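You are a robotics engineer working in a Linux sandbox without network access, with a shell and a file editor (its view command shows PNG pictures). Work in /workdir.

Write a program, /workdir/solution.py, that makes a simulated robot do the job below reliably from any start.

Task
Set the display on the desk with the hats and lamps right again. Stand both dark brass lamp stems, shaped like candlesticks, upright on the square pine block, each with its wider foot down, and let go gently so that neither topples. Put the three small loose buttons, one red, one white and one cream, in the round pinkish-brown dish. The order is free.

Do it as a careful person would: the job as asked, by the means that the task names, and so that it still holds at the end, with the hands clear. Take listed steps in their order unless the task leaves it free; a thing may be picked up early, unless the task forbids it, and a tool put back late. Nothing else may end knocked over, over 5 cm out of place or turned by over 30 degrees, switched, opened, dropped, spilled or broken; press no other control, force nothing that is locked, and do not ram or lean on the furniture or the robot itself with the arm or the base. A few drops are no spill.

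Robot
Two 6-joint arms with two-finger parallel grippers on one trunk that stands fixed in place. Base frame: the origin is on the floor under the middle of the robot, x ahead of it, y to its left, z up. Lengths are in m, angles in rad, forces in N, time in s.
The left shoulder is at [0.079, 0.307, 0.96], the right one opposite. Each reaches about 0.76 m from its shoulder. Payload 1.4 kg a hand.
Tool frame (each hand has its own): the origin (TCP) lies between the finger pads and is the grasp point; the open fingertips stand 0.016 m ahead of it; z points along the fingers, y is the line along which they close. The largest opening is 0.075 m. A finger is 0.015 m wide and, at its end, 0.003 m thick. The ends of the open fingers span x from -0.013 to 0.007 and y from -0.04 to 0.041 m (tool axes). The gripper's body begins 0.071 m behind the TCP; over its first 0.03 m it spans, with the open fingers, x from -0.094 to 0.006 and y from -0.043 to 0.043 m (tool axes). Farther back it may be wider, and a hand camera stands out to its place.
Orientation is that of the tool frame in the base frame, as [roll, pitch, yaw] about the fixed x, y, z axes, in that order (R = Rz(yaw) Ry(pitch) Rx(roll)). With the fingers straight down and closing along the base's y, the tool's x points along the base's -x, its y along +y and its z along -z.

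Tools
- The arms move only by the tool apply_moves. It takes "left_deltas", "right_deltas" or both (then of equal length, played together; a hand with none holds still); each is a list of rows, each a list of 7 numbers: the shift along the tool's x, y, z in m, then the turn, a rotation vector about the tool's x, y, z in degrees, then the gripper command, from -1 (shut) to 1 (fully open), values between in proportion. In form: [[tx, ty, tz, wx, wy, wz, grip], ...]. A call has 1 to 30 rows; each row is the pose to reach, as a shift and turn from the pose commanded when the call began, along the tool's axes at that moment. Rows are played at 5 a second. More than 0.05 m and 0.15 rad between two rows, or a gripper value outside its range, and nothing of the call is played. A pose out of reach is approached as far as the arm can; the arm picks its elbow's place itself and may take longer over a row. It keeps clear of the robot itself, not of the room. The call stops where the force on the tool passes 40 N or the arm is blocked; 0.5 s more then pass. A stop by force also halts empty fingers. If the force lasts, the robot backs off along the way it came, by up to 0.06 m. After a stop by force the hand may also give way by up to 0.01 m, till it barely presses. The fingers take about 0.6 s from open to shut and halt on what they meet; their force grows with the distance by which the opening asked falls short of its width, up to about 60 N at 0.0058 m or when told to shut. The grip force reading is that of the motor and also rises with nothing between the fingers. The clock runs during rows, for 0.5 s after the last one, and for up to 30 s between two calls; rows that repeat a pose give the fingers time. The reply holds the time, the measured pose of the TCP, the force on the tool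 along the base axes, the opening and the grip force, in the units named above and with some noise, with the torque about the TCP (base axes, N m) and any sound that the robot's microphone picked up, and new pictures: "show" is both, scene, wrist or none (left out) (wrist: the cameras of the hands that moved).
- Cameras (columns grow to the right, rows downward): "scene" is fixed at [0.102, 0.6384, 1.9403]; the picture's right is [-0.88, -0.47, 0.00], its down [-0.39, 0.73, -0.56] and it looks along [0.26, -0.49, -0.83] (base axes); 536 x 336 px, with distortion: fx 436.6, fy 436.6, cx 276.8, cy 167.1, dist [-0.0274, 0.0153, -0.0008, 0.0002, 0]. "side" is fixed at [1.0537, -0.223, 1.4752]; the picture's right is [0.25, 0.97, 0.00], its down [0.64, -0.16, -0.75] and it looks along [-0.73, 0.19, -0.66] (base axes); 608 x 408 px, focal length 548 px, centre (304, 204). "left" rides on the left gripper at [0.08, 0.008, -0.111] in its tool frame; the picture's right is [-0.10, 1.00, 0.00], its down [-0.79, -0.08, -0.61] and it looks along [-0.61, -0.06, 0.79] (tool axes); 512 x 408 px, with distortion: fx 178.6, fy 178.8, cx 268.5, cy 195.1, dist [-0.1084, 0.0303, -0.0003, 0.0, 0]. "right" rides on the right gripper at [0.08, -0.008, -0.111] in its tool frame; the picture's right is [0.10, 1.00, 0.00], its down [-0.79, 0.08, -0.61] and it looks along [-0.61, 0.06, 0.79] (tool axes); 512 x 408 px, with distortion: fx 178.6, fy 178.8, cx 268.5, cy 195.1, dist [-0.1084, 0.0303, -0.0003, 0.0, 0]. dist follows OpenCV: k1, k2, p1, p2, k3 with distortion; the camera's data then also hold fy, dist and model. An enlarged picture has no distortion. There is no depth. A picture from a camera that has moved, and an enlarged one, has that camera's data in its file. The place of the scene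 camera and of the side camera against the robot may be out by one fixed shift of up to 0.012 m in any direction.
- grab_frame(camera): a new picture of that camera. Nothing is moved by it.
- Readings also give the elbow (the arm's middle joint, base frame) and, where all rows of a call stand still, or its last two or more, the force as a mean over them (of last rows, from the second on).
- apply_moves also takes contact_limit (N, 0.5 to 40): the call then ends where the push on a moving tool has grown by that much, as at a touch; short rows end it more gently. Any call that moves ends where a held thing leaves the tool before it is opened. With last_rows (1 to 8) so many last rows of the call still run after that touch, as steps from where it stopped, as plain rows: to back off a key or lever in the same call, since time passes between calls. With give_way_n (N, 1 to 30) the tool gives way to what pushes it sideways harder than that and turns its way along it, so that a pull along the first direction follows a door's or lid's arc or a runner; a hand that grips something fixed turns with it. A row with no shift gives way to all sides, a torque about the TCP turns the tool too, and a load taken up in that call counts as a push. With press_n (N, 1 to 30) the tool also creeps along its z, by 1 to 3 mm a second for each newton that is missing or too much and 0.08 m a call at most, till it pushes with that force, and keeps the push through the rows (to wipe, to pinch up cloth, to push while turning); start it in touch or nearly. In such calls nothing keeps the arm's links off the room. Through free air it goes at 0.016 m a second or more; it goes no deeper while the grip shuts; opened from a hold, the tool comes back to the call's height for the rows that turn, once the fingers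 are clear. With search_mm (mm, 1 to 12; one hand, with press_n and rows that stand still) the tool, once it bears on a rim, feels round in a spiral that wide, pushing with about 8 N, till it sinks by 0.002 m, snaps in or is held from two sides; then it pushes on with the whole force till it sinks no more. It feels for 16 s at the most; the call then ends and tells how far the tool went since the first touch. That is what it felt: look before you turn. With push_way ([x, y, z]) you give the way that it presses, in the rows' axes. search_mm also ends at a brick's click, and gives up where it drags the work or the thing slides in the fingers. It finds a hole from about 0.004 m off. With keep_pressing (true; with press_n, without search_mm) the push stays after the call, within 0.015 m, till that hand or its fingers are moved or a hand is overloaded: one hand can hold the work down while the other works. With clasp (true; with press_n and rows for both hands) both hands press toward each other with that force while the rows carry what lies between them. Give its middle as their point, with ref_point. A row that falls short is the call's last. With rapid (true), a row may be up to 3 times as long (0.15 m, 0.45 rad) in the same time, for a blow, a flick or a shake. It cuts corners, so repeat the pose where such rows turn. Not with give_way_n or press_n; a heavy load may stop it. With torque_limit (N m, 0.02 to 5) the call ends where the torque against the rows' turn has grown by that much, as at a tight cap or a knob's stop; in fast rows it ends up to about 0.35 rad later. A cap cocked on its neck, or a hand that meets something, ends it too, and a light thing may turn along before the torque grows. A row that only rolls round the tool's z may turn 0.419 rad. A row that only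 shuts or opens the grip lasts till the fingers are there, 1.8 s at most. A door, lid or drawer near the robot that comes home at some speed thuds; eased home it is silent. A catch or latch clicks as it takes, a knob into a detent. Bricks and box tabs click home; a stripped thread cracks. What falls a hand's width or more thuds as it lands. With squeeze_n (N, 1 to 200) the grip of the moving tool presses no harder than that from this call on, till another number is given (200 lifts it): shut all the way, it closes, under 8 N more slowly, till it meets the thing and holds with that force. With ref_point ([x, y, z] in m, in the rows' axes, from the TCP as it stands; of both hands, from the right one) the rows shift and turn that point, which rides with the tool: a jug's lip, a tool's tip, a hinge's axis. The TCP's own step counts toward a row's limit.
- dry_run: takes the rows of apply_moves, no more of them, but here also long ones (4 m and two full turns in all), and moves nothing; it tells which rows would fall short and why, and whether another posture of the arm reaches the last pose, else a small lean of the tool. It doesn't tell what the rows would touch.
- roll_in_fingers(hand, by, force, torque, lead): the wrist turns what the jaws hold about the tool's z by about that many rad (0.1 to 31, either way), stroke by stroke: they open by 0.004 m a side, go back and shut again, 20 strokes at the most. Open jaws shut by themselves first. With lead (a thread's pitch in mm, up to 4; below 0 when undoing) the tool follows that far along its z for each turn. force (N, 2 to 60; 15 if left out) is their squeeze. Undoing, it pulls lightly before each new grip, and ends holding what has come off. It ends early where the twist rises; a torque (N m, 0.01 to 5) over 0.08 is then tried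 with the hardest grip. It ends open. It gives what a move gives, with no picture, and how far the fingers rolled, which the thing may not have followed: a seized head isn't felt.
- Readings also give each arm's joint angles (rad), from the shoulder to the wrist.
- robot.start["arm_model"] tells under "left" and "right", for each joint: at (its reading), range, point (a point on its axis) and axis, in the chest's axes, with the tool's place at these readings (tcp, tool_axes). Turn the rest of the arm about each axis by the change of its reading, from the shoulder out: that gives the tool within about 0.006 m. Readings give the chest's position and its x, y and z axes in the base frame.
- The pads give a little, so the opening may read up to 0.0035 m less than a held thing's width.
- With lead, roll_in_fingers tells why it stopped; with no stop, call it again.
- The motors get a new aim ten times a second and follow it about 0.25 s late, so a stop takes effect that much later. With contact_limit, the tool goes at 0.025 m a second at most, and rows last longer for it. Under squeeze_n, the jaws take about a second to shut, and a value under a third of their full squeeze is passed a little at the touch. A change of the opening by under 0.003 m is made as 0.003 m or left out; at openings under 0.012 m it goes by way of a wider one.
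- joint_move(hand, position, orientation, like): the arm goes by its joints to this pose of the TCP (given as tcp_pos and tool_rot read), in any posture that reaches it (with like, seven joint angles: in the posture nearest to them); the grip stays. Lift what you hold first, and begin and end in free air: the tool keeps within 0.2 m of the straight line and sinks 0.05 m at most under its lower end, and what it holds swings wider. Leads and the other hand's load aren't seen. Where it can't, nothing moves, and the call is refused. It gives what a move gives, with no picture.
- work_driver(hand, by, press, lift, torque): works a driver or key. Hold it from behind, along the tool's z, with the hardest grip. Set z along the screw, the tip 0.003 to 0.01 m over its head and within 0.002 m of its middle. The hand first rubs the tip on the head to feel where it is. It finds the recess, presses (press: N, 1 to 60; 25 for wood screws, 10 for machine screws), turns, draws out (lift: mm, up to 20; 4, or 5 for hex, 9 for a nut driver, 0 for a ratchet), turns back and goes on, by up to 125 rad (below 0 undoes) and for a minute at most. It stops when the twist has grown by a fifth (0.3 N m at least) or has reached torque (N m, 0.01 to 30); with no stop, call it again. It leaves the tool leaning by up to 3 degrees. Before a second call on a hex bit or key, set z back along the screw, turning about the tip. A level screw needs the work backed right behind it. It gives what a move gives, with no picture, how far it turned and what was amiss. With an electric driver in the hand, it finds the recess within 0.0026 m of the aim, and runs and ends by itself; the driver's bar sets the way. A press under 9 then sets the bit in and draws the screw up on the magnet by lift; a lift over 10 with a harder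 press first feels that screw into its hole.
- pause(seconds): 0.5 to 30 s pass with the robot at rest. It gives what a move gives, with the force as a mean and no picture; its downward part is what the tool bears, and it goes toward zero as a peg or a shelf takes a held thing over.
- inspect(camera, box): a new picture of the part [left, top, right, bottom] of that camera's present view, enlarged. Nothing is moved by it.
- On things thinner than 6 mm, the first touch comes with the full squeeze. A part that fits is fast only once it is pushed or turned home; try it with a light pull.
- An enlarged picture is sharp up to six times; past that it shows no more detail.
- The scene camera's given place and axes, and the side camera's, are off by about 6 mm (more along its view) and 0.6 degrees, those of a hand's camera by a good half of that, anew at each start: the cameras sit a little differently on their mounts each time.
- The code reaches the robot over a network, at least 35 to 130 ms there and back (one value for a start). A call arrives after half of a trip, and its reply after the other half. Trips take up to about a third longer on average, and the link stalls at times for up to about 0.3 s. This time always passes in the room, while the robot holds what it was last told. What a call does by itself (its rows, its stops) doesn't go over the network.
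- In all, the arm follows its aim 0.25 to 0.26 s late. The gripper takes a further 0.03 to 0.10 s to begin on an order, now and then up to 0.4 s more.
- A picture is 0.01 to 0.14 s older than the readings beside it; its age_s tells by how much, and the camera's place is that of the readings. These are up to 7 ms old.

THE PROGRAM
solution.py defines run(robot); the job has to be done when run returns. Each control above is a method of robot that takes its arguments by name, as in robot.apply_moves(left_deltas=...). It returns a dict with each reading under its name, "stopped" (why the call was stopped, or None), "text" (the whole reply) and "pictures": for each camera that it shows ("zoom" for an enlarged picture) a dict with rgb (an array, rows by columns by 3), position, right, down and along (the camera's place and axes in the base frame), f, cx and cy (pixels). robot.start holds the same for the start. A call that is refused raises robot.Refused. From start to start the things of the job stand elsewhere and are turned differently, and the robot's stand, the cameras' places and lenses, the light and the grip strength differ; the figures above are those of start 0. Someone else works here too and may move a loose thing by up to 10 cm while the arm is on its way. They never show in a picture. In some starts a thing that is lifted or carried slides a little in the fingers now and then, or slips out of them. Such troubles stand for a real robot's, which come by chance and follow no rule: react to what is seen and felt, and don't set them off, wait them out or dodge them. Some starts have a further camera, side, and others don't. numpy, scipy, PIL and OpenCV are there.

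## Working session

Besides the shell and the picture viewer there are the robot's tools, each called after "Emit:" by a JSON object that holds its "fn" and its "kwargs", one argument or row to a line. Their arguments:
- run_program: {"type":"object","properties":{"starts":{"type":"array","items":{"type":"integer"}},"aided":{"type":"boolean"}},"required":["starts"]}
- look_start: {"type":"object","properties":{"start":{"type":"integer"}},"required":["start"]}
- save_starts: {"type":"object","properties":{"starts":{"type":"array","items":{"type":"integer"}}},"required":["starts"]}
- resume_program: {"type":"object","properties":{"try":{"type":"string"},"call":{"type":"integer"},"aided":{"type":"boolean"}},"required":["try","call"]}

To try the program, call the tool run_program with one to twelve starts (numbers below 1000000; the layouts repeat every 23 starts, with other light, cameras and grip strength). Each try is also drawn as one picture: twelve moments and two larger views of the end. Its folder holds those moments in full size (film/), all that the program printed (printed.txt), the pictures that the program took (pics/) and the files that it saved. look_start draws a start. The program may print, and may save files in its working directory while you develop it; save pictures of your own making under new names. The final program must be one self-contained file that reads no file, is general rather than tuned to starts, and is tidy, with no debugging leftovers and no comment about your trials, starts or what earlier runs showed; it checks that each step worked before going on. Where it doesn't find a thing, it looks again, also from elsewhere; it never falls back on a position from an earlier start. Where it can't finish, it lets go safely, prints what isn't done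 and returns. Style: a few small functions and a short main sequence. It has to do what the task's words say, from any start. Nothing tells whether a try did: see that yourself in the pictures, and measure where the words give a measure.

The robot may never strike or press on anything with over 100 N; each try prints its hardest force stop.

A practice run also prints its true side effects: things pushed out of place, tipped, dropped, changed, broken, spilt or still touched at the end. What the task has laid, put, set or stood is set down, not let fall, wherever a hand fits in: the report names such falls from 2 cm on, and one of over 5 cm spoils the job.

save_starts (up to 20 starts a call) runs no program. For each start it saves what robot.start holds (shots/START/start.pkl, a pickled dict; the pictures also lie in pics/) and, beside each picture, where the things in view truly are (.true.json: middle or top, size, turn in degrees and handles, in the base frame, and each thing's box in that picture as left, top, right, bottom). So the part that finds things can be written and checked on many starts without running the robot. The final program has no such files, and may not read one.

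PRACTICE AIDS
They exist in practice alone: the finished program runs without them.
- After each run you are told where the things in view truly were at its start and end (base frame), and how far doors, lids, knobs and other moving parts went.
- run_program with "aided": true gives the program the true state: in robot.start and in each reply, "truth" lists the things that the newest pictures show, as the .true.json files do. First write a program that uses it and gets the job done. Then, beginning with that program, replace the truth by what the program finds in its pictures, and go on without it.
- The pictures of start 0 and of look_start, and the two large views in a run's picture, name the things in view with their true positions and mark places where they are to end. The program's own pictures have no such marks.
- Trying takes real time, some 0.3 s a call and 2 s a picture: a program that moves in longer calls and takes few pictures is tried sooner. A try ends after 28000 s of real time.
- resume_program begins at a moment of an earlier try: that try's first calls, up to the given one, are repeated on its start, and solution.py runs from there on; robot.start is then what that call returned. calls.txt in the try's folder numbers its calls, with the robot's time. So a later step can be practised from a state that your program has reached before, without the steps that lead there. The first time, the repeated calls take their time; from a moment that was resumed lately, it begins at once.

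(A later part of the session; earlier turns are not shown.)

```bash
cd /workdir && cat src/c_see.py src/d_map.py
```

```text
# ---------------------------------------------------------------- finding things

def lathe(*profile):
    """The convex pieces of a round thing, from (height, radius) pairs."""
    angles = np.linspace(0, 2 * np.pi, 32, endpoint=False)
    rings = [np.column_stack([r * np.cos(angles), r * np.sin(angles), 0 * angles + z]) for z, r in profile]
    return [np.vstack(pair) for pair in zip(rings, rings[1:])]


SHAPES = {
    "button": lathe((0.0007, 0.0108), (0.0043, 0.0108)),
    "dish": lathe((0.021, 0.0488), (0.022, 0.0495)),  # its rim
    "block": [np.array(list(itertools.product((-0.0645, 0.0645), (-0.0645, 0.0645), (0.001, 0.034))))],
    "stem": lathe((0, 0.0215), (0.006, 0.0215), (0.014, 0.009), (0.052, 0.0078), (0.071, 0.015),
                  (0.09, 0.008), (0.131, 0.0093), (0.14, 0.0168), (0.145, 0.001)),
}
BULGE = 0.071 * UP  # the middle of a stem


def tones(colours):
    """Brightness, redness and yellowness on a logarithmic scale."""
    return np.log(colours + 12) @ np.float32([[1 / 3, 3, 0], [1 / 3, -3, 2], [1 / 3, 0, -2]])


def outline(view, kind, frame):
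    """Points on a thing's outline (its own frame) and their outward directions in the picture."""
    covered, points, normals = np.zeros_like(view.free), [], []
    for piece in SHAPES[kind]:
        flat = view.pixels(placed(frame, piece))
        order = cv2.convexHull(flat.astype(np.float32), returnPoints=False).ravel()
        cv2.fillConvexPoly(covered, (16 * flat[order]).astype(np.int32), 1, shift=4)
        order = np.append(order, order[0])
        sides = np.diff(flat[order], axis=0)
        run = np.append(0, np.cumsum(np.linalg.norm(sides, axis=1)))
        stops = np.arange(0, run[-1], np.clip(run[-1] / 100, 1.5, 8))
        points.append(np.transpose([np.interp(stops, run, column) for column in piece[order].T]))
        normals.append(unit(sides @ [[0, -1], [1, 0]])[np.searchsorted(run[:-1], stops, "right") - 1])
    points, normals = np.vstack(points), np.vstack(normals)
    outside = view.pixels(placed(frame, points)) + 1.8 * normals
    seen = ndimage.map_coordinates(view.free & ~covered, outside.T[::-1], order=0) > 0
    return points[seen], normals[seen]


def edges(view, kind, frame, reach):
    """For each outline point: how far off (m) the nearest edge lies, its strength, and
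    how the point moves toward it with a shift and turn of the thing."""
    points, normals = outline(view, kind, frame)
    if len(points) < 8:
        return np.zeros((0, 8))
    points = placed(frame, points)
    spots = view.pixels(points)
    slope = ((view.pixels(points[:, None] + 1e-4 * np.eye(3)) - spots[:, None]) * normals[:, None]).sum(2) * 1e4
    scale = np.linalg.norm(slope, axis=1, keepdims=True)
    steps = np.arange(-20, 21) * np.maximum(reach / 8, 0.5 / scale)
    across = (spots[:, None] + (steps * scale)[..., None] * normals[:, None]).astype(np.float32)
    profile = tones(cv2.remap(view.rgb.astype(np.float32), across, None, cv2.INTER_LINEAR, None, cv2.BORDER_REPLICATE))
    change = np.linalg.norm(ndimage.gaussian_filter(profile, (1, 1, 0), order=(0, 1, 0)), axis=2)
    change *= cv2.remap(view.free, across, None, cv2.INTER_NEAREST)
    peaks = change * (change == ndimage.maximum_filter1d(change, 3))
    merit = peaks ** 2 / (peaks ** 2 + 0.04 ** 2) * np.exp(-0.5 * (steps / np.maximum(reach, 1 / scale)) ** 2)
    offsets = np.take_along_axis(steps, (merit * np.sqrt(peaks)).argmax(axis=1)[:, None], 1)
    return np.column_stack([offsets, merit.max(axis=1), slope / scale, np.cross(points - frame[:3, 3], slope / scale)])


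def fitted(views, kind, frame, slack=(0.01, 0.01, 0.004, 0, 0, 0), reach=0.005):
    """The pose near frame in which the thing's outline lies on edges, and the share that does."""
    slack = np.array(slack)
    for width in np.geomspace(reach, 0.001, 6):
        rows = np.vstack(per_view := [edges(view, kind, frame, width) for view in views])
        if len(rows) < 20 or np.mean([len(part) > 0 for part in per_view]) < 0.4:
            return frame, 0.0
        offsets, merit, slopes, change = rows[:, 0], rows[:, 1], rows[:, 2:] * slack, np.zeros(6)
        for _ in range(4):
            weighted = slopes.T * merit * 30 / len(rows) / (width ** 2 + 4 * (offsets - slopes @ change) ** 2)
            change = np.linalg.solve(weighted @ slopes + np.eye(6), weighted @ offsets)
        shift, turn = np.split(change * slack, 2)
        frame = pose(frame[:3, 3] + shift, pose(turn=turn)[:3, :3] @ frame[:3, :3])
    return frame, merit.mean()


def edge_field(image, floor):
    """Edges as complex numbers: their size saturates at 1, their angle is twice the edge's."""
    along_x, along_y = np.gradient(np.atleast_3d(cv2.GaussianBlur(image, (0, 0), 0.7)), axis=(0, 1))
    field = ((along_x + 1j * along_y) ** 2).sum(axis=2)
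    return field / (np.abs(field) + floor ** 2)


def level_grid(height, step):
    x, y = np.meshgrid(np.arange(0.24, 0.86, step), np.arange(-0.62, 0.46, step), indexing="ij")
    return np.stack([x, y, np.full_like(x, height)], axis=-1)


def guesses(views, kind, rests, count):
    """The poses, of those given at x = y = 0, whose outline from above best matches the edges."""
    corners = placed(rests[0], np.vstack(SHAPES[kind]))
    widths = np.hypot(*corners.T[:2])
    grid = level_grid(corners[widths > widths.max() - 1e-4, 2].max(), 0.002)
    field, seen_by = 0, 0.1 * len(views)
    for view in views:
        colours, seen = view.colours(grid)
        seen &= unit(view.camera[:3, 3] - grid)[..., 2] > 0.35
        field, seen_by = field + seen * edge_field(tones(colours), 0.06), seen_by + seen
    scores = []
    for rest in rests:
        shape = np.zeros((111, 111), np.float32)
        for piece in SHAPES[kind]:
            cells = (placed(rest, piece)[:, 1::-1] / 0.002 + 55) * 16
            cv2.fillConvexPoly(shape, cv2.convexHull(cells.astype(np.int32)), 1, shift=4)
        pattern = edge_field(shape, 1).conj()[::-1, ::-1]
        scores.append(fftconvolve(field / seen_by, pattern / np.abs(pattern).sum(), "same").real)
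    best, turn = np.max(scores, axis=0), np.argmax(scores, axis=0)
    peaks = sorted(zip(*np.nonzero(best == ndimage.maximum_filter(best, 11))), key=lambda cell: -best[cell])
    return [pose(grid[cell] * [1, 1, 0]) @ rests[turn[cell]] for cell in peaks[:count]]


def tint(views, kind, frame, scale):
    """The median tones on a thing (scale under 1) or round it (over 1)."""
    points = np.vstack([scale * piece + (1 - scale) * piece.mean(axis=0) for piece in SHAPES[kind]])
    colours = [seen[0][seen[1]] for seen in (view.colours(placed(frame, points)[None]) for view in views)]
    return np.median(tones(np.vstack([*colours, np.zeros(3)])), axis=0)


def likeness(views, kind, frame):
    """How well the colours at a place suit a thing of this kind, from 0 to 1."""
    bright, red, yellow = tint(views, kind, frame, 0.6)
    if kind == "button" and bright > 4.3 and red < 0.6:
        return min(1, 0.7 + 0.65 * (tint(views, kind, frame, 1.45)[1] - red))
    return {"button": red > 1.8, "stem": yellow > 0.25, "dish": bright > 3.5 and red > 0.2, "block": bright > 3.5}[kind]


@dataclass(eq=False)
class Thing:
    kind: str
    frame: np.ndarray
    merit: float = 0.0  # the share of its outline that lies on edges in the pictures
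    seen: bool = True

    @property
    def points(self):
        return placed(self.frame, SKINS[self.kind])


SKINS = {kind: skin(pieces) for kind, pieces in SHAPES.items()}
SKINS["dish"] = SKINS["dish"][np.hypot(*SKINS["dish"].T[:2]) > 0.047]
COUNTS = {"block": 1, "dish": 1, "stem": 2, "button": 3}


def find(views, kind, height=DESK, lying=False):
    """The things of a kind that rest at about this height, the surest first."""
    rests, slants, sway = [np.eye(4)], [np.eye(4)], (0, 0, 0)
    if kind == "block":
        rests, sway = spins(3)[:30], (0, 0, 0.05)
    if lying:
        rests, sway = spins(5) @ pose([-0.07, 0, 0.0215], [0, 1.607, 0]), (0.1, 0.1, 0.1)
        slants = [pose(BULGE, [0, end + slant, 0]) @ pose(-BULGE) for end in (0, np.pi) for slant in (-0.25, 0, 0.25)]
    frames = guesses(views, kind, pose(height * UP) @ rests, COUNTS[kind] + 3)
    return confirmed(views, kind, [frame @ slant for frame in frames for slant in slants], sway)


def confirmed(views, kind, frames, sway=(0, 0, 0)):
    """The things of a kind that the pictures show near these poses, the surest first."""
    fits = [fitted(views, kind, frame, (0.01, 0.01, 0.01, *sway)) for frame in frames]
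    found = [Thing(kind, frame, merit * likeness(views, kind, frame)) for frame, merit in fits]
    return surest([thing for thing in found if thing.merit > (0.555 if kind == "stem" else 0.48)])


def surest(things):
    """The things by falling merit, without those that lie where a surer one does."""
    kept = []
    for thing in sorted(things, key=lambda thing: -thing.merit):
        if all(np.linalg.norm((thing.points - other.points).mean(axis=0)) > 0.018 for other in kept):
            kept.append(thing)
    return kept


def level(arms, views, things):
    """Lift and tilt the arms' common frame so that these things stand at the desk's height."""
    feet = np.array([thing.frame[:3, 3] for thing in things])
    middle = feet.mean(axis=0)
    moments = (feet - middle).T @ (feet - middle)
    slope = np.linalg.solve(moments[:2, :2] + 0.005 * np.eye(2), moments[:2, 2])
    for arm in arms:
        arm.base = pose([*middle[:2], DESK], [-slope[1], slope[0], 0]) @ pose(-middle) @ arm.base
    for view in views:
        view.locate()


def depth_maps(views):
    """A camera pose and a depth picture (0 where unknown) for each good stereo pair."""
    matcher = cv2.StereoSGBM_create(0, 160, 5, 300, 2400, disp12MaxDiff=1, uniquenessRatio=8,
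                                    speckleWindowSize=100, speckleRange=2, mode=cv2.STEREO_SGBM_MODE_HH)
    columns, rows = np.meshgrid(np.arange(620), np.arange(400))
    rays = np.dstack([columns, rows, np.ones(rows.shape)]) @ np.linalg.inv(STEREO_LENS).T
    for pair in itertools.permutations(views, 2):
        origin, base = pair[0].camera[:3, 3], gap(pair[0].camera, pair[1].camera)[0]
        down = np.cross(unit([0.55, -0.1, DESK + 0.1] - origin), unit(base))
        if 0.04 < np.linalg.norm(base) < 0.18 and np.linalg.norm(down) > 0.7:
            axes = unit(np.array([base, down, np.cross(base, down)]))
            (one, seen), (other, also) = (view.colours(view.camera[:3, 3] + rays @ axes) for view in pair)
            shift = matcher.compute(*(np.sqrt(255 * image).astype(np.uint8) for image in (one, other))) / 16
            seen &= (shift > 1) & np.take_along_axis(also, (columns - 1 - shift).astype(int).clip(0), 1)
            yield pose(origin, axes.T), np.float32(seen * STEREO_LENS[0, 0] * np.linalg.norm(base) / shift.clip(1))


STEREO_LENS = np.array([[200, 0, 360], [0, 200, 200], [0, 0, 1]])


def fixtures(views, things, cell=0.006):
    """Points, apart from these things, that many depth pictures find filled and few see through."""
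    grid = np.stack(np.mgrid[0.2:0.86:cell, -0.62:0.46:cell, DESK + 0.02:1.22:cell], axis=-1)
    flat, filled, free = np.float32(grid.reshape(len(grid), -1, 3)), 0, 0
    for camera, depths in depth_maps(views):
        local = cv2.transform(flat, STEREO_LENS @ np.linalg.inv(camera)[:3])
        seen = cv2.remap(depths, local[..., :2] / local[..., 2:].clip(1e-3), None, cv2.INTER_NEAREST)
        beyond = np.where(seen > 0, seen - local[..., 2], -1)
        filled, free = filled + (np.abs(beyond + 0.012) < 0.012), free + (beyond > 0)
    share = ndimage.gaussian_filter((filled / (filled + free + 4)).reshape(grid.shape[:3]), 0.7)
    solid = share > 0.35
    for thing in things:
        solid[solid] = KDTree(thing.points).query(grid[solid], distance_upper_bound=0.02)[0] > 0.018
    lumps = ndimage.label(solid)[0]
    return grid[solid & (np.bincount(lumps.ravel())[lumps] > 150)]
```

```bash
cd /workdir && cat src/e_plan.py
```

```text
# ---------------------------------------------------------------- the desk and ways over it

# Where the right hand looks from (the left one mirrored): x, y, z, heading, tilt, roll.
LOOKOUTS = [(0.33, -0.22, 1.04, 0, 15, 0), (0.40, -0.20, 1.03, -10, 15, 0), (0.42, -0.12, 1.00, -40, 12, 0),
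            (0.36, -0.12, 1.12, 20, 30, 0), (0.42, -0.03, 0.98, 10, 15, 0), (0.40, 0.04, 1.03, -10, 38, 0),
            (0.42, -0.02, 0.99, 35, 70, 0), (0.33, -0.08, 0.99, 70, 25, 0), (0.42, -0.15, 1.02, -5, 55, -30),
            (0.30, -0.15, 1.02, 20, 20, 30)]
DETOURS = (np.random.default_rng(0).normal([-0.3, 0, 0.7], 0.7, (600, 3)).T * np.linspace(0, 0.15, 600)).T


RISES = {"block": [0], "dish": [0], "stem": [0, 0.015, 0.035], "button": [0, 0.015, 0.035]}
OPENINGS = {"stem": 0.068, "button": 0.038}
STRIDES = {"stem": 0.04, "button": 0.015}
HOSTS = {"stem": "block", "button": "dish"}


class Desk:
    """What is known of the desk: the things of the job, and all else as obstacles."""

    def __init__(self, robot):
        self.arms = [Arm(robot, side) for side in ("right", "left")]
        self.things, self.fixtures = [], np.zeros((0, 3))
        self.dished = 0  # how many buttons have been let go in the dish
        self.grips_tried = []
        self.blanks = []  # where a thing seemed to be but could not be got at

    def all(self, kind):
        return [thing for thing in self.things if thing.kind == kind]

    def other(self, arm):
        return self.arms[arm is self.arms[0]]

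    def host(self, kind):
        for host in self.all(HOSTS[kind]):
            return host
        raise Setback(f"the {HOSTS[kind]} is not to be seen")

    def is_home(self, thing):
        for host in self.all(HOSTS[thing.kind]):
            local = np.linalg.inv(host.frame) @ thing.frame
            if thing.kind == "button":
                return np.linalg.norm(local[:2, 3]) < 0.035
            return (np.abs(local[:3, 3] - 0.035 * UP) < [0.042, 0.042, 0.01]).all() and local[2, 2] > 0.985
        return False

    def at_home(self, kind):
        """How many are in place. Stems have to be seen there; buttons may hide each other in the dish."""
        seen = [thing for thing in self.all(kind) if thing.seen]
        astray = sum(thing.merit > 0.67 and not self.is_home(thing) for thing in seen)
        return min(max(sum(map(self.is_home, seen)), self.dished * (kind == "button")), COUNTS[kind] - astray)

    def height(self, thing):
        """How far the thing is above the desk or the block."""
        lowest = min(thing.frame[:3, 3], *thing.points, key=lambda point: point[2])
        on_block = any(np.abs(placed(np.linalg.inv(block.frame), lowest)[:2]).max() < 0.067
                       for block in self.all("block") if thing.kind != "block")
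        return lowest[2] - DESK - 0.035 * on_block

    def park(self, arm):
        with contextlib.suppress(Setback):
            self.travel(arm, arm.posture(arm.rest)[0])

    def survey(self, lookouts, attempt):
        """Pictures of the desk from many sides, from other places at each attempt."""
        views, aside = [], pose([0.025 * np.sin(2 * attempt), 0.04 * np.sin(attempt), 0])
        for arm in self.arms:
            self.park(arm)
            views.append(arm.look())
        for arm, mirror in zip(self.arms, (1, -1)):
            for number, (x, y, z, heading, tilt, roll) in enumerate(lookouts):
                lookout = aside @ hand_pose([x, mirror * y, z], mirror * heading, tilt, mirror * roll)
                choices = np.array([lookout, offset(lookout, up=0.04)])
                for clear in choices[self.room(arm, arm.solve(choices, arm.rest)[0], self.obstacles(arm)) > 0.035][:1]:
                    with contextlib.suppress(Setback):
                        self.travel(arm, clear)
                    views.append(arm.look())
                    if number % 3 == 1:
                        views.append(arm.look(placed(arm.tool, [[0.13, -0.13, 0.2], [-0.16, 0.13, 0.2]])))
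            self.park(arm)
        return views

    def explore(self):
        """Calibrate the arms, find the things and map what stands round them."""
        for attempt in range(3):
            views, self.things = self.survey(LOOKOUTS, -attempt), []
            calibrate(self.arms, views)
            for kinds in (["block"], ["block", "stem", "button"]):
                if found := [thing for kind in kinds for thing in find(views, kind)[:COUNTS[kind]]]:
                    level(self.arms, views, found)
            self.take_stock(views)
            if len(self.things) == sum(COUNTS.values()):
                break
        self.fixtures = fixtures(views, self.things)

    def likelihood(self, thing):
        """Under 1 for a find that rests on neither desk nor block, or where one was sought in vain."""
        vain = sum(distance(thing.frame, blank) < 0.015 for blank in self.blanks)
        return 0.8 ** (abs(self.height(thing)) > 0.008) * 0.85 ** vain

    def take_stock(self, views):
        """Note where the things are now. One that is hidden is taken to be where it was last seen."""
        for kind, count in COUNTS.items():
            unmoved = confirmed(views, kind, [old.frame for old in self.all(kind)])
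            found = unmoved + [thing for lying in {False, kind == "stem"} for rise in RISES[kind]
                               for thing in find(views, kind, DESK + rise, lying)]
            for thing in found:
                thing.merit *= self.likelihood(thing) * (1.1 if thing in unmoved else 1)
            hidden = [Thing(kind, old.frame, 0.4, seen=False) for old in self.all(kind)
                      if all(distance(old.frame, new.frame) > 0.015 for new in found)]
            found = surest(found + hidden)[:count]
            self.things = [thing for thing in self.things if thing.kind != kind] + found
            for view, thing in itertools.product(views, found if kind == "stem" else []):
                view.hide(thing.points)

    def obstacles(self, arm, spared=(), parked=False):
        """All that an arm has to keep clear of, with the other arm as it is or as it will be when parked."""
        other = self.other(arm)
        joints = other.rest if parked else other.joints
        middles = np.vstack([*other.links(joints), placed(other.posture(joints)[0], other.body()[::10])])
        return KDTree(np.vstack([self.fixtures, *(middles + 0.05 * way for way in (*np.eye(3), *-np.eye(3))),
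                                 *(thing.points for thing in self.things if thing not in spared)]))

    def room(self, arm, joints, obstacles, opening=None, close=False):
        """For each posture, the least distance from the arm and its load to an obstacle.
        For close work it counts the more the nearer a part is to the fingertips."""
        body = arm.body(opening)
        points = placed(arm.posture(joints)[0], body)
        free = obstacles.query(points, distance_upper_bound=0.05)[0]
        reach = np.linalg.norm(body - [0, 0, 0.016], axis=1)
        if close:
            free = np.minimum(free * (1 + 2 * np.exp(-reach / 0.04)),
                              np.where(body[:, 2] < -0.04, points[..., 2] - DESK + 0.005, 1))
        else:
            free = np.minimum(free, points[..., 2] - DESK - 0.005)
        forearm = obstacles.query(arm.links(joints))[0].min(axis=(0, 2)) - 0.042
        return np.minimum(free.min(axis=1), forearm).clip(0, 0.05)

    def travel(self, arm, target):
        """Bring the hand to a pose by the smallest detour that keeps clear of everything."""
        goal = arm.aim(target)
        if np.abs(goal - arm.joints).max() < 0.05:
            return
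        obstacles, ends = self.obstacles(arm), np.array([arm.joints, goal])
        at_ends = 0.85 * self.room(arm, ends, obstacles)
        seeds = np.tile(np.linspace(*ends, 7)[[1, 5]], (len(DETOURS) // 2, 1))
        stops = arm.solve(np.array([*map(pose, DETOURS)]) @ arm.posture(seeds)[0], seeds)[0]
        best, safest = None, 0.5
        for pair in stops.reshape(-1, 2, 7):
            path = arm.path([*pair, goal])
            away = distance(arm.posture(path)[0][:, None], arm.posture(ends)[0])
            needed = (at_ends + 0.15 * away).min(axis=1).clip(0, 0.03)
            safety = ((self.room(arm, path, obstacles) + 0.003) / (needed + 0.003)).min()
            if safety > safest:
                best, safest = path, safety
            if safety >= 1:
                break
        if best is None:
            raise Setback("no clear way")
        arm.follow(best)

    def withdraw(self, arm):
        """Lift the hand and, unless it holds a stem, draw it back, as far as there is room."""
        steps = [(0.022, 0), (0.022, 0.03), (0.022, 0.08), (0.05, 0.08)]
        if arm.load:
            steps = [(0.035, 0), (0.055, 0)] if arm.load.kind == "stem" else steps[:2]
        stops, reached = arm.solve(np.array([offset(arm.tool, *step) for step in steps]), arm.joints)
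        clear = np.minimum.accumulate(reached & (self.room(arm, stops, self.obstacles(arm)) > 0.003))
        arm.follow(arm.path(stops[:max(1, clear.sum())], pace=0.012))

    def rate(self, arm, targets, kind, *spared):
        """How well the arm can get at, back off from and rise from each pose: 1 at best."""
        obstacles, joints, rating = self.obstacles(arm, spared, parked=True), arm.rest, np.ones(len(targets))
        for step in STRIDES[kind] * np.array([(0, 0), (1, 0), (0, 1), (0, 2), (1, 2)]):
            joints, reached = arm.solve(offset(targets, *step), joints)
            rating = np.minimum(rating * reached, 1.6 * (joints[:, ELBOW] - STRETCHED))  # a stretched arm is unsteady
            if rating.any():
                room = self.room(arm, joints[rating > 0], obstacles, OPENINGS[kind], close=True)
                rating[rating > 0] = np.minimum(rating[rating > 0], 1 - np.exp((0.002 - room) / 0.012)).clip(0)
        return rating
```

```bash
cd /workdir && cat src/f_job.py; cat dev.py; cat ctx.sh
```

```text
# ---------------------------------------------------------------- the job

ATTEMPTS = 14
SEATS = {"stem": 0.035, "button": 0.004}
SNUG = {"stem": 0.068, "button": 0.031}
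FINGERTIPS = list(itertools.product((-0.0055, 0.0035), (-0.017, 0.017), [0.016]))
SQUEEZES = {"stem": 40, "button": 15}
LEAST_MERITS = {"block": 0.48, "dish": 0.55, "stem": 0.57, "button": 0.72}
WIDTHS = {"stem": (0.014, 0.042), "button": (0.0012, 0.025)}


def holds(thing):
    """Poses of the hand on a thing, each to be spun round its axis, and how much each is liked."""
    if thing.kind == "button":
        return [(pose(turn=[lean, 0, 0]) @ hand_pose([0, 0, 0], 0, tilt) @ pose([0.002 - tilt / 8000, 0, -0.016]),
                 1 - (tilt / 90) ** 2) for tilt in (-35, *range(-40, 50, 10)) for lean in (0, -0.08, 0.08)]
    if thing.frame[2, 2] > 0.9:
        return [(hand_pose([0, 0, 0.14], 0, tilt) @ pose([0.045, 0, 0.04]), 1 - abs(tilt - 50) / 150)
                for tilt in (20, 35, 50, 60, 70)]
    return [(hand_pose(BULGE, 0, tilt) @ pose([0, 0, -0.003]), 1) for tilt in (75, 85, -50, -65, -78)]


def spots(desk, kind):
    """Poses, relative to its host, in which a thing may be let go, and how much each is liked."""
    if kind == "stem":
        frames = np.vstack(spins(90)[:, None] @ pose([0.026, 0.026, SEATS[kind] + 0.006]) @ spins(10))
        ahead = (desk.host(kind).frame @ frames)[:, 0, 3]
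        return frames, 1 + 2 * (ahead - ahead.max())
    tips = [pose([0, 0, 0.007 * abs(tip)], [0, tip, 0]) for tip in (-1.3, -1, -0.7, -0.35, 0, 0.35)]
    third = spins(120)[sum(map(desk.is_home, desk.all(kind)))]
    frames = np.vstack(third @ pose([0.012, 0, SEATS[kind] + 0.006]) @ spins(10)[:, None] @ tips)
    return frames, frames[:, 2, 2] ** 0.5


def comfort(arm, targets):
    """Near 1 where the arm reaches straight ahead and the fingers close level and across it."""
    ahead, closing = arm.outward(targets), targets[:, :3, 1]
    return 0.6 + 0.3 * ahead[:, 0] + 0.1 * np.cross(ahead, closing)[:, 2] - 1.5 * np.abs(closing[:, 2])


def best_put(desk, arm, load):
    """The rating of the best spot in which to let go of a load, and that spot."""
    frames, liking = spots(desk, load.kind)
    targets = desk.host(load.kind).frame @ frames @ np.linalg.inv(load.frame)
    rating = desk.rate(arm, targets, load.kind, *desk.all("block" if load.kind == "stem" else "button"))
    rating *= liking * comfort(arm, targets)
    return rating.max(), frames[rating.argmax()]


def best_take(desk, thing):
    """The arm and hold that are best for taking a thing and for putting it in its place.
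    The thing's frame is spun to suit the hold."""
    options, frames = [], thing.frame @ spins(5)
    for arm, (hold, liking) in itertools.product(desk.arms, holds(thing)):
        targets = frames @ hold
        rating = desk.rate(arm, targets, thing.kind, thing) * liking * comfort(arm, targets)
        for tried in desk.grips_tried:
            rating[(distance(targets, tried) < 0.02) & (np.linalg.norm(gap(targets, tried)[1], axis=1) < 0.4)] *= 0.8
        if thing.kind == "stem" and rating.any():
            rating *= best_put(desk, arm, Thing("stem", np.linalg.inv(hold)))[0]
        options.append((rating.max(), arm, hold, frames[rating.argmax()]))
    rating, arm, hold, thing.frame = max(options, key=lambda option: option[0])
    if rating < 0.02:
        raise Setback(f"there is no room to take the {thing.kind}")
    return arm, hold


def best_fit(view, thing, shifts, slack):
    return max((fitted([view], thing.kind, pose(shift) @ thing.frame, slack) for shift in shifts),
               key=lambda fit: fit[1])


def sight(arm, thing):
    """Look at a thing closely and note where it is."""
    view = arm.look(thing.points)
    if arm.load:
        view.hide(placed(arm.tool, arm.load.points))
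    shifts = itertools.product((-0.005, 0, 0.005), (-0.005, 0, 0.005), [0])
    frame, thing.merit = best_fit(view, thing, shifts, (0.004, 0.004, 0, 0, 0, 0))
    if thing.merit < LEAST_MERITS[thing.kind]:
        raise Setback(f"the {thing.kind} is not seen where it was")
    thing.frame = frame


def feels_load(arm):
    least, most = WIDTHS[arm.load.kind]
    return least < arm.width < most


def check_load(arm):
    """Feel that the load is held, and see how far a stem has slid down."""
    thing = arm.carried()
    if not feels_load(arm):
        raise Setback(f"the {thing.kind} is not in the fingers")
    if thing.kind == "stem":
        frame, merit = best_fit(arm.look(thing.points - 0.02 * UP), thing, np.outer(range(6), -0.008 * UP),
                                (0.0015, 0.0015, 0.002, 0, 0, 0))
        if merit < 0.5:
            raise Setback("the stem has shifted in the fingers")
        if thing.frame[2, 3] - frame[2, 3] > 0.005:
            arm.load.frame = np.linalg.inv(arm.tool) @ frame


def touch_down(arm, rows=6):
    """Sink to a light touch; with a load a little backward, as the relieved wrist swings forward."""
    way = unit(np.array([bool(arm.load), 0, 0]) * -arm.tool[2, 0] - arm.tool[2, :3])
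    arm.play(np.zeros((rows, 6)), press_n=2, push_way=way.tolist())


def straddle(arm, button, hold):
    """Stand the fingertips on the desk right beside a button. The touch pushes the soft arm outward."""
    lead = 0.005 * UP - 0.0015 * arm.outward(button.frame)
    for _ in range(4):
        arm.reach(pose(lead) @ button.frame @ hold)
        touch_down(arm, rows=4)
        arm.opening = SNUG["button"]
        touch_down(arm, rows=4)
        between = (arm.tool @ np.linalg.inv(hold))[:3, 3]
        lead += [0.6, 0.6, 0] * (button.frame[:3, 3] - between)
        button.frame = pose((placed(arm.tool, FINGERTIPS)[:, 2].min() - button.frame[2, 3]) * UP) @ button.frame
        sight(arm, button)
        if (np.abs((button.frame[:3, 3] - between) @ button.frame[:3, :2]) < [0.0035, 0.005]).all():
            return
        arm.opening = OPENINGS["button"]
        arm.follow(arm.path([arm.aim(offset(arm.tool, 0.022, back)) for back in (0, 0.025)]))
    raise Setback("the fingers do not come to stand beside the button")


def take(desk, thing):
    """Pick a thing up; returns the arm that holds it."""
    desk.blanks.append(thing.frame)
    (arm, hold), stride = best_take(desk, thing), STRIDES[thing.kind]
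    desk.park(desk.other(arm))
    arm.grip(OPENINGS[thing.kind])
    desk.grips_tried.append(thing.frame @ hold)
    desk.travel(arm, offset(thing.frame @ hold, stride, 2 * stride))
    sight(arm, thing)
    desk.blanks.pop()
    if thing.kind == "button":
        straddle(arm, thing, hold)
    else:
        arm.reach(offset(thing.frame @ hold, back=0.025), 0.003)
        sight(arm, thing)
        arm.reach(thing.frame @ hold)
    desk.things.remove(thing)
    arm.load, arm.origin = Thing(thing.kind, np.linalg.inv(hold)), thing.frame
    arm.grip(0, squeeze_n=SQUEEZES[thing.kind])
    desk.withdraw(arm)
    return arm


def put(desk, arm):
    """Carry what the arm holds to its place, set it down and back off."""
    kind, host = arm.load.kind, desk.host(arm.load.kind)
    check_load(arm)
    rating, spot = best_put(desk, arm, arm.load)
    if rating < 0.02:
        raise Setback(f"there is no room to put the {kind} down")
    desk.travel(arm, offset(host.frame @ spot @ np.linalg.inv(arm.load.frame), STRIDES[kind]))
    sight(arm, host)
    check_load(arm)
    arm.reach(host.frame @ spot @ np.linalg.inv(arm.load.frame), 0.003)
    if kind == "stem":
        touch_down(arm)
    sight(arm, host)
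    check_load(arm)
    if not desk.is_home(thing := arm.carried()):
        raise Setback(f"the {kind} did not come down in its place")
    thing.frame = pose([*thing.frame[:2, 3], host.frame[2, 3] + SEATS[kind]])
    desk.dished = desk.at_home("button") + (kind == "button")
    desk.things.append(thing)
    release(desk, arm)
    sight(arm, thing)


def release(desk, arm):
    """Open the fingers slowly and draw them back."""
    load, arm.load = arm.load, None
    arm.grip(SNUG[load.kind], rows=6)
    desk.withdraw(arm)


def put_back(desk, arm):
    """Set a load down without delivering it: where it is if that is low, else where it came from."""
    with contextlib.suppress(Setback):
        check_load(arm)
    with contextlib.suppress(Setback):
        if feels_load(arm) and desk.height(arm.carried()) > 0.015:
            target = arm.origin @ np.linalg.inv(arm.load.frame)
            desk.travel(arm, offset(target, STRIDES[arm.load.kind]))
            arm.reach(offset(target, 0.006), 0.003)
    with contextlib.suppress(Setback):
        if feels_load(arm):
            touch_down(arm, rows=25)
    release(desk, arm)


def recover(desk):
    """After a setback, empty the hands and bring them into free air."""
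    for arm in desk.arms:
        with contextlib.suppress(Setback):
            if arm.load:
                put_back(desk, arm)
            elif desk.room(arm, arm.joints[None], desk.obstacles(arm)) < 0.025:
                desk.withdraw(arm)


def strays(desk, kind):
    """The things of a kind that are seen out of place, those nearest their place first."""
    found = [thing for thing in desk.all(kind) if thing.seen and not desk.is_home(thing) and desk.all(HOSTS[kind])]
    return sorted(found[:COUNTS[kind] - desk.at_home(kind)],
                  key=lambda thing: distance(thing.frame, desk.host(kind).frame))


def undone(desk):
    return [f"{desk.at_home(kind)} of {COUNTS[kind]} {kind}s are in place at the {host}"
            for kind, host in HOSTS.items() if desk.at_home(kind) < COUNTS[kind]]


def run(robot):
    desk = Desk(robot)
    desk.explore()
    for attempt in range(ATTEMPTS):
        todo = strays(desk, "stem") + strays(desk, "button")
        try:
            for thing in todo[::-1] if attempt % 4 == 3 else todo:
                put(desk, take(desk, thing))
        except Setback as setback:
            print(f"Looking again: {setback}")
            recover(desk)
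        desk.take_stock(desk.survey(LOOKOUTS[attempt % 2::2], attempt))
        if not undone(desk):
            return
    print("Not done: only", " and ".join(undone(desk)))


# ================= development wrapper
import pickle, sys, time, traceback
np.set_printoptions(precision=1, suppress=True, linewidth=220)
_log = open('log.txt', 'w'); _calls = []; _desk = []; _snaps = []
def note(*a): print(*a, file=_log, flush=True)
def _ht(T):
    y=T[:3,1];h=np.arctan2(-y[0],y[1]);f=np.array([np.cos(h),np.sin(h),0])
    return f"h{np.degrees(h):.0f} t{np.degrees(np.arctan2(T[:3,2]@f,-T[2,2])):.1f} l{np.degrees(y[2]):.1f}"
class Rec:
    def __init__(s, r): s.r = r; s.start = r.start; s.Refused = r.Refused
    def __getattr__(s, name):
        def call(**k):
            rep = getattr(s.r, name)(**k); _calls.append((name, k, rep))
            st = [f.name for f in traceback.extract_stack()[:-1] if f.name not in ('play','follow','w','run','<module>','_run_code')][-2:]
            if name == 'dry_run' or 'survey' in [f.name for f in traceback.extract_stack()] and not rep['stopped']: return rep
            side = k.get('camera') or k.get('hand') or ('left' if 'left_deltas' in k else 'right')
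            arm = [a for a in _desk[0].arms if a.side == side][0]
            if name == 'apply_moves':
                T = arm.posture(np.array(rep[side + '_joint angles']))[0]
                note(len(_calls), f"{rep['clock']:.0f}s", '/'.join(st), side[0], len(k[side + '_deltas']), T[:3, 3] * 1000, _ht(T), f"w{rep[side+'_grip_width']*1000:.1f} g{rep[side+'_grip_force']:.0f}", np.round(rep[side + '_contact_force']).astype(int), rep['stopped'] or '')
            elif rep.get('truth'):
                c = [t for t in rep['truth'] if 'stem' in t['name'] or 'button' in t['name']]
                if c:
                    t = min(c, key=lambda t: np.linalg.norm(t['centre'] - arm.tool[:3, 3])); note(len(_calls), '     true', t['name'][-10:], np.array(t['centre']) * 1000, 'tilt', t['tilt'])
            return rep
        return call
def _wrap(name, show, owner=None):
    f = getattr(owner, name) if owner else globals()[name]
    def w(*a, **k):
        t = time.time(); out = f(*a, **k); msg = show(a, out)
        if msg is not None: note('  ', name, msg, f'({time.time()-t:.0f}s)')
        return out
    setattr(owner, name, w) if owner else globals().__setitem__(name, w)
def _snap(d):
    _snaps.append(dict(n=len(_calls), loads=[a.load and (a.load.kind, a.load.frame) for a in d.arms], fixtures=d.fixtures, things=[(t.kind, t.frame) for t in d.things], arms=[(a.errors, a.base) for a in d.arms]))
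_wrap('__init__', lambda a, o: _desk.append(a[0]), Desk)
_wrap('calibrate', lambda a, o: o)
_wrap('take_stock', lambda a, o: _snap(a[0]) or f'{len(a[1])}v ' + '; '.join(f"{t.kind} {t.frame[:3,3]*1000} up{t.frame[2,2]:.2f} m{t.merit:.2f}" for t in a[0].things), Desk)
_wrap('best_take', lambda a, o: _snap(a[0]) or f"{a[1].kind} {o[0].side} {(a[1].frame@o[1])[:3,3]*1000} {_ht(a[1].frame@o[1])} rate {a[0].rate(o[0], (a[1].frame@o[1])[None], a[1].kind, a[1])[0]:.2f}")
_wrap('best_fit', lambda a, o: f"{sys._getframe(2).f_code.co_name} {a[1].kind} shift {(o[0]-a[1].frame)[:3,3]*1000} m{o[1]:.2f}")
_wrap('straddle', lambda a, o: f"{(np.linalg.inv(a[0].tool@np.linalg.inv(a[2]))@a[1].frame)[:3,3]*1000}")
_wrap('best_put', lambda a, o: (_snap(a[0]) or f'{o[0]:.2f}') if a[1].load else None)
_wrap('reach', lambda a, o: f"miss {gap(a[1],a[0].tool)[0]*1000} {np.degrees(gap(a[1],a[0].tool)[1])}", Arm)
_run = run
_print = print
def print(*a, **k):
    _print(*a, **k)
    if not k: note('PRINT', *a)
def run(robot):
    t = time.time()
    try: _run(Rec(robot))
    except Exception: print(traceback.format_exc()[-700:])
    _snap(_desk[0]); note('real', time.time() - t)
    pickle.dump((robot.start, _calls, _snaps), open('log.pkl', 'wb'))
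# usage: ctx.sh run [before] : the lines before each setback
grep -v "reach miss" $1/log.txt | grep -B${2:-3} "PRINT" | grep -v "^--" | sed 's/up1.00 //g; s/; the commanded pose.*//; s/  */ /g' | cut -c1-290 | awk '!(/no room/ && s[$0]++>0)' | head -${3:-40}
```

```bash
cd /workdir && ls runs | tail -12 && sh ctx.sh runs/014_start42 4 70
```

```text
013_start5
013_start7
014_start28
014_start33
014_start34
014_start37
014_start38
014_start39
014_start40
014_start41
014_start42
014_start45
79 160s take/reach l 3 [651.4 206.6 860.9] h-10 t50.0 l-0.1 w68.0 g0 [-6 1 1] 
80 161s take/reach l 2 [655.6 206.3 851.1] h-10 t49.8 l0.1 w68.0 g0 [-6 0 1] 
81 true brass stem [679. 211. 832.] tilt 0
 best_fit sight stem shift [3.4 0.6 0. ] m0.56 (0s)
PRINT Looking again: the stem is not seen where it was
111 250s take/reach l 3 [656. 212.6 859.9] h-35 t50.1 l-0.1 w68.0 g0 [-7 1 1] 
112 251s take/reach l 2 [658.1 209.3 850.7] h-35 t49.9 l-0.1 w68.0 g0 [1 1 1] 
113 true brass stem [679. 211. 832.] tilt 0
 best_fit sight stem shift [ 3.2 -2.4 0. ] m0.55 (0s)
PRINT Looking again: the stem is not seen where it was
 best_put 0.79 (1s)
152 357s put/travel l 22 [476.7 66.5 931.8] h-27 t51.5 l1.3 w32.4 g36 [ 0 2 -1] 
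153 true brass stem [479. 77. 926.] tilt 3
 best_fit sight block shift [ 0.1 -2.2 0. ] m0.45 (0s)
PRINT Looking again: the block is not seen where it was
235 558s straddle/touch_down r 4 [ 605.4 -101.7 772.4] h-10 t40.1 l-0.2 w38.2 g0 [0 0 1] 
236 559s straddle/touch_down r 4 [ 606.2 -101.1 770.6] h-10 t40.4 l-0.2 w32.0 g0 [-6 -2 5] 
237 true red button [642. -95. 762.] tilt 0
 best_fit sight button shift [5.9 7.2 0. ] m0.54 (0s)
PRINT Looking again: the button is not seen where it was
269 646s take/reach l 2 [664.2 204.3 855.3] h-10 t50.6 l0.1 w68.4 g0 [-1 1 1] 
270 647s take/reach l 2 [664. 205.3 855. ] h-10 t50.5 l-0.0 w68.4 g0 [-4 1 1] 
271 true brass stem [686. 210. 832.] tilt 0
 best_fit sight stem shift [3.2 1.7 0. ] m0.57 (0s)
PRINT Looking again: the stem is not seen where it was
 best_put 0.79 (0s)
308 748s put/travel l 24 [474.8 63.4 929.1] h-27 t51.0 l1.6 w31.7 g31 [ 0 0 -2] 
309 true brass stem [475. 75. 922.] tilt 1
 best_fit sight block shift [5.5 1.8 0. ] m0.45 (0s)
PRINT Looking again: the block is not seen where it was
347 862s take/reach l 3 [672.7 198.8 858.8] h15 t60.2 l-0.3 w67.7 g0 [-6 2 1] 
348 864s take/reach l 2 [676.9 200.9 850.9] h15 t60.0 l0.1 w67.7 g0 [-6 1 2] 
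349 true brass stem [693. 208. 832.] tilt 0
 best_fit sight stem shift [5.1 5.2 0. ] m0.57 (0s)
PRINT Looking again: the stem is not seen where it was
407 999s take/reach l 3 [679.5 201.9 856. ] h-10 t70.0 l-0.2 w67.7 g0 [-5 1 3] 
408 1000s take/reach l 2 [683. 201.9 846.9] h-10 t69.7 l-0.0 w67.7 g0 [-5 1 2] 
409 true brass stem [693. 208. 832.] tilt 0
 best_fit sight stem shift [ 5.4 -1.5 0. ] m0.46 (0s)
PRINT Looking again: the stem is not seen where it was
440 1085s take/reach l 3 [677.8 203.8 857.2] h-35 t70.0 l-0.0 w67.7 g0 [-6 0 1] 
441 1086s take/reach l 2 [680.6 200.9 850.2] h-35 t69.9 l0.2 w67.7 g0 [-6 1 2] 
442 true brass stem [693. 208. 832.] tilt 0
 best_fit sight stem shift [-1.4 1.7 0. ] m0.51 (0s)
PRINT Looking again: the stem is not seen where it was
468 1159s take/grip l 3 [ 269.2 434.4 1001.6] h-1 t-3.7 l1.6 w67.7 g0 [-3 -2 -2] 
469 1165s take/travel l 25 [629.4 212.3 919.7] h-10 t60.2 l-0.1 w67.7 g0 [-1 0 1] 
470 true brass stem [693. 208. 832.] tilt 0
 best_fit sight stem shift [ 4.7 -0.3 0. ] m0.57 (0s)
PRINT Looking again: the stem is not seen where it was
501 1254s take/reach l 3 [680.1 198. 852. ] h-61 t70.0 l-0.0 w67.7 g0 [-8 0 2] 
502 1256s take/reach l 2 [683.8 193.8 849.8] h-60 t70.2 l-0.1 w67.7 g0 [-12 0 2] 
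503 true brass stem [693. 208. 832.] tilt 0
 best_fit sight stem shift [-3.1 5.7 0. ] m0.44 (0s)
PRINT Looking again: the stem is not seen where it was
532 1337s take/reach l 3 [677.5 203.3 854.1] h-35 t59.8 l0.0 w67.7 g0 [-6 0 1] 
533 1338s take/reach l 2 [681.9 200.8 847.4] h-35 t60.2 l-0.1 w67.7 g0 [0 1 1] 
534 true brass stem [693. 208. 832.] tilt 0
 best_fit sight stem shift [ 6.2 -5. 0. ] m0.48 (0s)
PRINT Looking again: the stem is not seen where it was
562 1422s take/grip l 3 [ 267.1 435.6 1002. ] h-0 t-4.2 l1.6 w67.7 g0 [-2 -1 -1] 
563 1428s take/travel l 27 [630.3 190.1 915.7] h15 t59.5 l-0.1 w67.7 g0 [-5 1 0] 
564 true brass stem [693. 208. 832.] tilt 0
 best_fit sight stem shift [3. 3.2 0. ] m0.54 (0s)
PRINT Looking again: the stem is not seen where it was
589 1502s take/grip l 3 [ 270. 433.9 1002.7] h-1 t-3.9 l1.9 w67.7 g0 [-1 0 0] 
590 1507s take/travel l 25 [629.6 214.3 924.5] h-10 t60.5 l-0.3 w67.7 g0 [0 0 2] 
591 true brass stem [693. 208. 832.] tilt 0
 best_fit sight stem shift [ 3.3 -2.5 0. ] m0.56 (0s)
PRINT Looking again: the stem is not seen where it was
```

```bash
cd /workdir && cat rp.py ov.py pics.py ed.py mkresume.py; cat resume.py
```

```text
"""replay helpers for runs with log.pkl=(start,calls,snaps)"""
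from off import *
from t7 import topview
from t11 import ht
class Run:
    def __init__(s,run):
        s.name=run; s.start,s.calls,s.snaps=pickle.load(open(run+'/log.pkl','rb')); s.desk=Desk(s); s.at(10**6)
    def at(s,n):
        d=s.desk; sn=([x for x in s.snaps if x['n']<=n] or s.snaps[:1])[-1]
        d.fixtures=s.snaps[-1]['fixtures']; d.things=[Thing(*t) for t in sn['things']]
        rep=([c[2] for c in s.calls[:n] if c[0]=='apply_moves'] or [s.start])[-1]
        for a,(e,b) in zip(d.arms,sn['arms']): a.set_errors(e); a.base=b; a.reply=dict(rep)
        for a,l in zip(d.arms,sn.get('loads',[None,None])): a.load=l and Thing(*l)
        return d
    def view(s,n):
        name,k,rep=s.calls[n-1]; d=s.at(n)
        return View([a for a in d.arms if a.side==k['camera']][0],list(rep['pictures'].values())[0])
    def pics(s,a=0,b=10**6): return [n for n,c in enumerate(s.calls,1) if c[0] in('inspect','grab_frame') and a<n<=b]
    def truth(s,n): return s.calls[n-1][2].get('truth')
"""overlay of what the program knew on its pictures: ov.py RUN call..."""
from rp import *
r=Run(sys.argv[1]); ims=[]
for n in map(int,sys.argv[2:]):
    v=r.view(n); im=(np.sqrt(v.rgb*255.)).astype(np.uint8); arm=v.arm
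    for t in r.desk.things+([Thing(arm.load.kind,arm.tool@arm.load.frame)] if arm.load else []):
        for p in v.pixels(placed(t.frame,outline(v,t.kind,t.frame)[0])): cv2.circle(im,tuple(p.astype(int)),0,(0,255,0),1)
    im[cv2.Canny(v.free*255,50,100)>0]=(255,0,0)
    im=cv2.resize(im[::-1,::-1],(480,382),interpolation=cv2.INTER_AREA); cv2.putText(im,str(n),(5,20),0,.7,(0,255,0),2); ims.append(im)
mont(ims,3,'pics/m.png')
import sys,pickle,numpy as np,cv2
from mont import mont
start,calls,snaps=pickle.load(open(sys.argv[1]+'/log.pkl','rb')); ims=[]
for n in map(int,sys.argv[2:]):
    for p in calls[n-1][2]['pictures'].values():
        im=cv2.resize(p['rgb'][::-1,::-1],(480,382),interpolation=cv2.INTER_AREA); cv2.putText(im,str(n),(5,20),0,.7,(0,255,0),2); ims.append(im)
mont(ims,3,'pics/m.png')
def sub(p,*pairs):
    p='/workdir/'+p; s=open(p).read()
    for a,b in pairs:
        assert s.count(a)==1,(p,a,s.count(a)); s=s.replace(a,b)
    open(p,'w').write(s)
def between(path,a,b,new):
    s=open(path).read(); i=s.index(a); j=s.index(b,i) if b else len(s); open(path,'w').write(s[:i]+new+s[j:])
import sys,pickle,base64,zlib,os
s=pickle.load(open(f'runs/{sys.argv[1]}/log.pkl','rb'))[0]
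keep={k:s[k] for k in ('arm_model','chest position','chest axes')}; keep['pictures']={k:{**s['pictures'][k],'rgb':0*s['pictures'][k]['rgb']} for k in('left','right')}
open('cache/res.py','w').write(open('resume.py').read()+f"_FIRST={base64.b64encode(zlib.compress(pickle.dumps(keep)))!r}\n"); os.system('sh build.sh cache/res.py')

# dev shim for resume_program: the first start's pictures and arm model, the present readings
import base64, zlib
_init = Rec.__init__
def _resumed(s, r):
    _init(s, r)
    s.start = {**r.start, **pickle.loads(zlib.decompress(base64.b64decode(_FIRST)))}
Rec.__init__ = _resumed
```

```bash
cd /workdir && export OMP_NUM_THREADS=1 && python ov.py runs/014_start42 81 113 153 237 409 470
```

```text
(no output)
```

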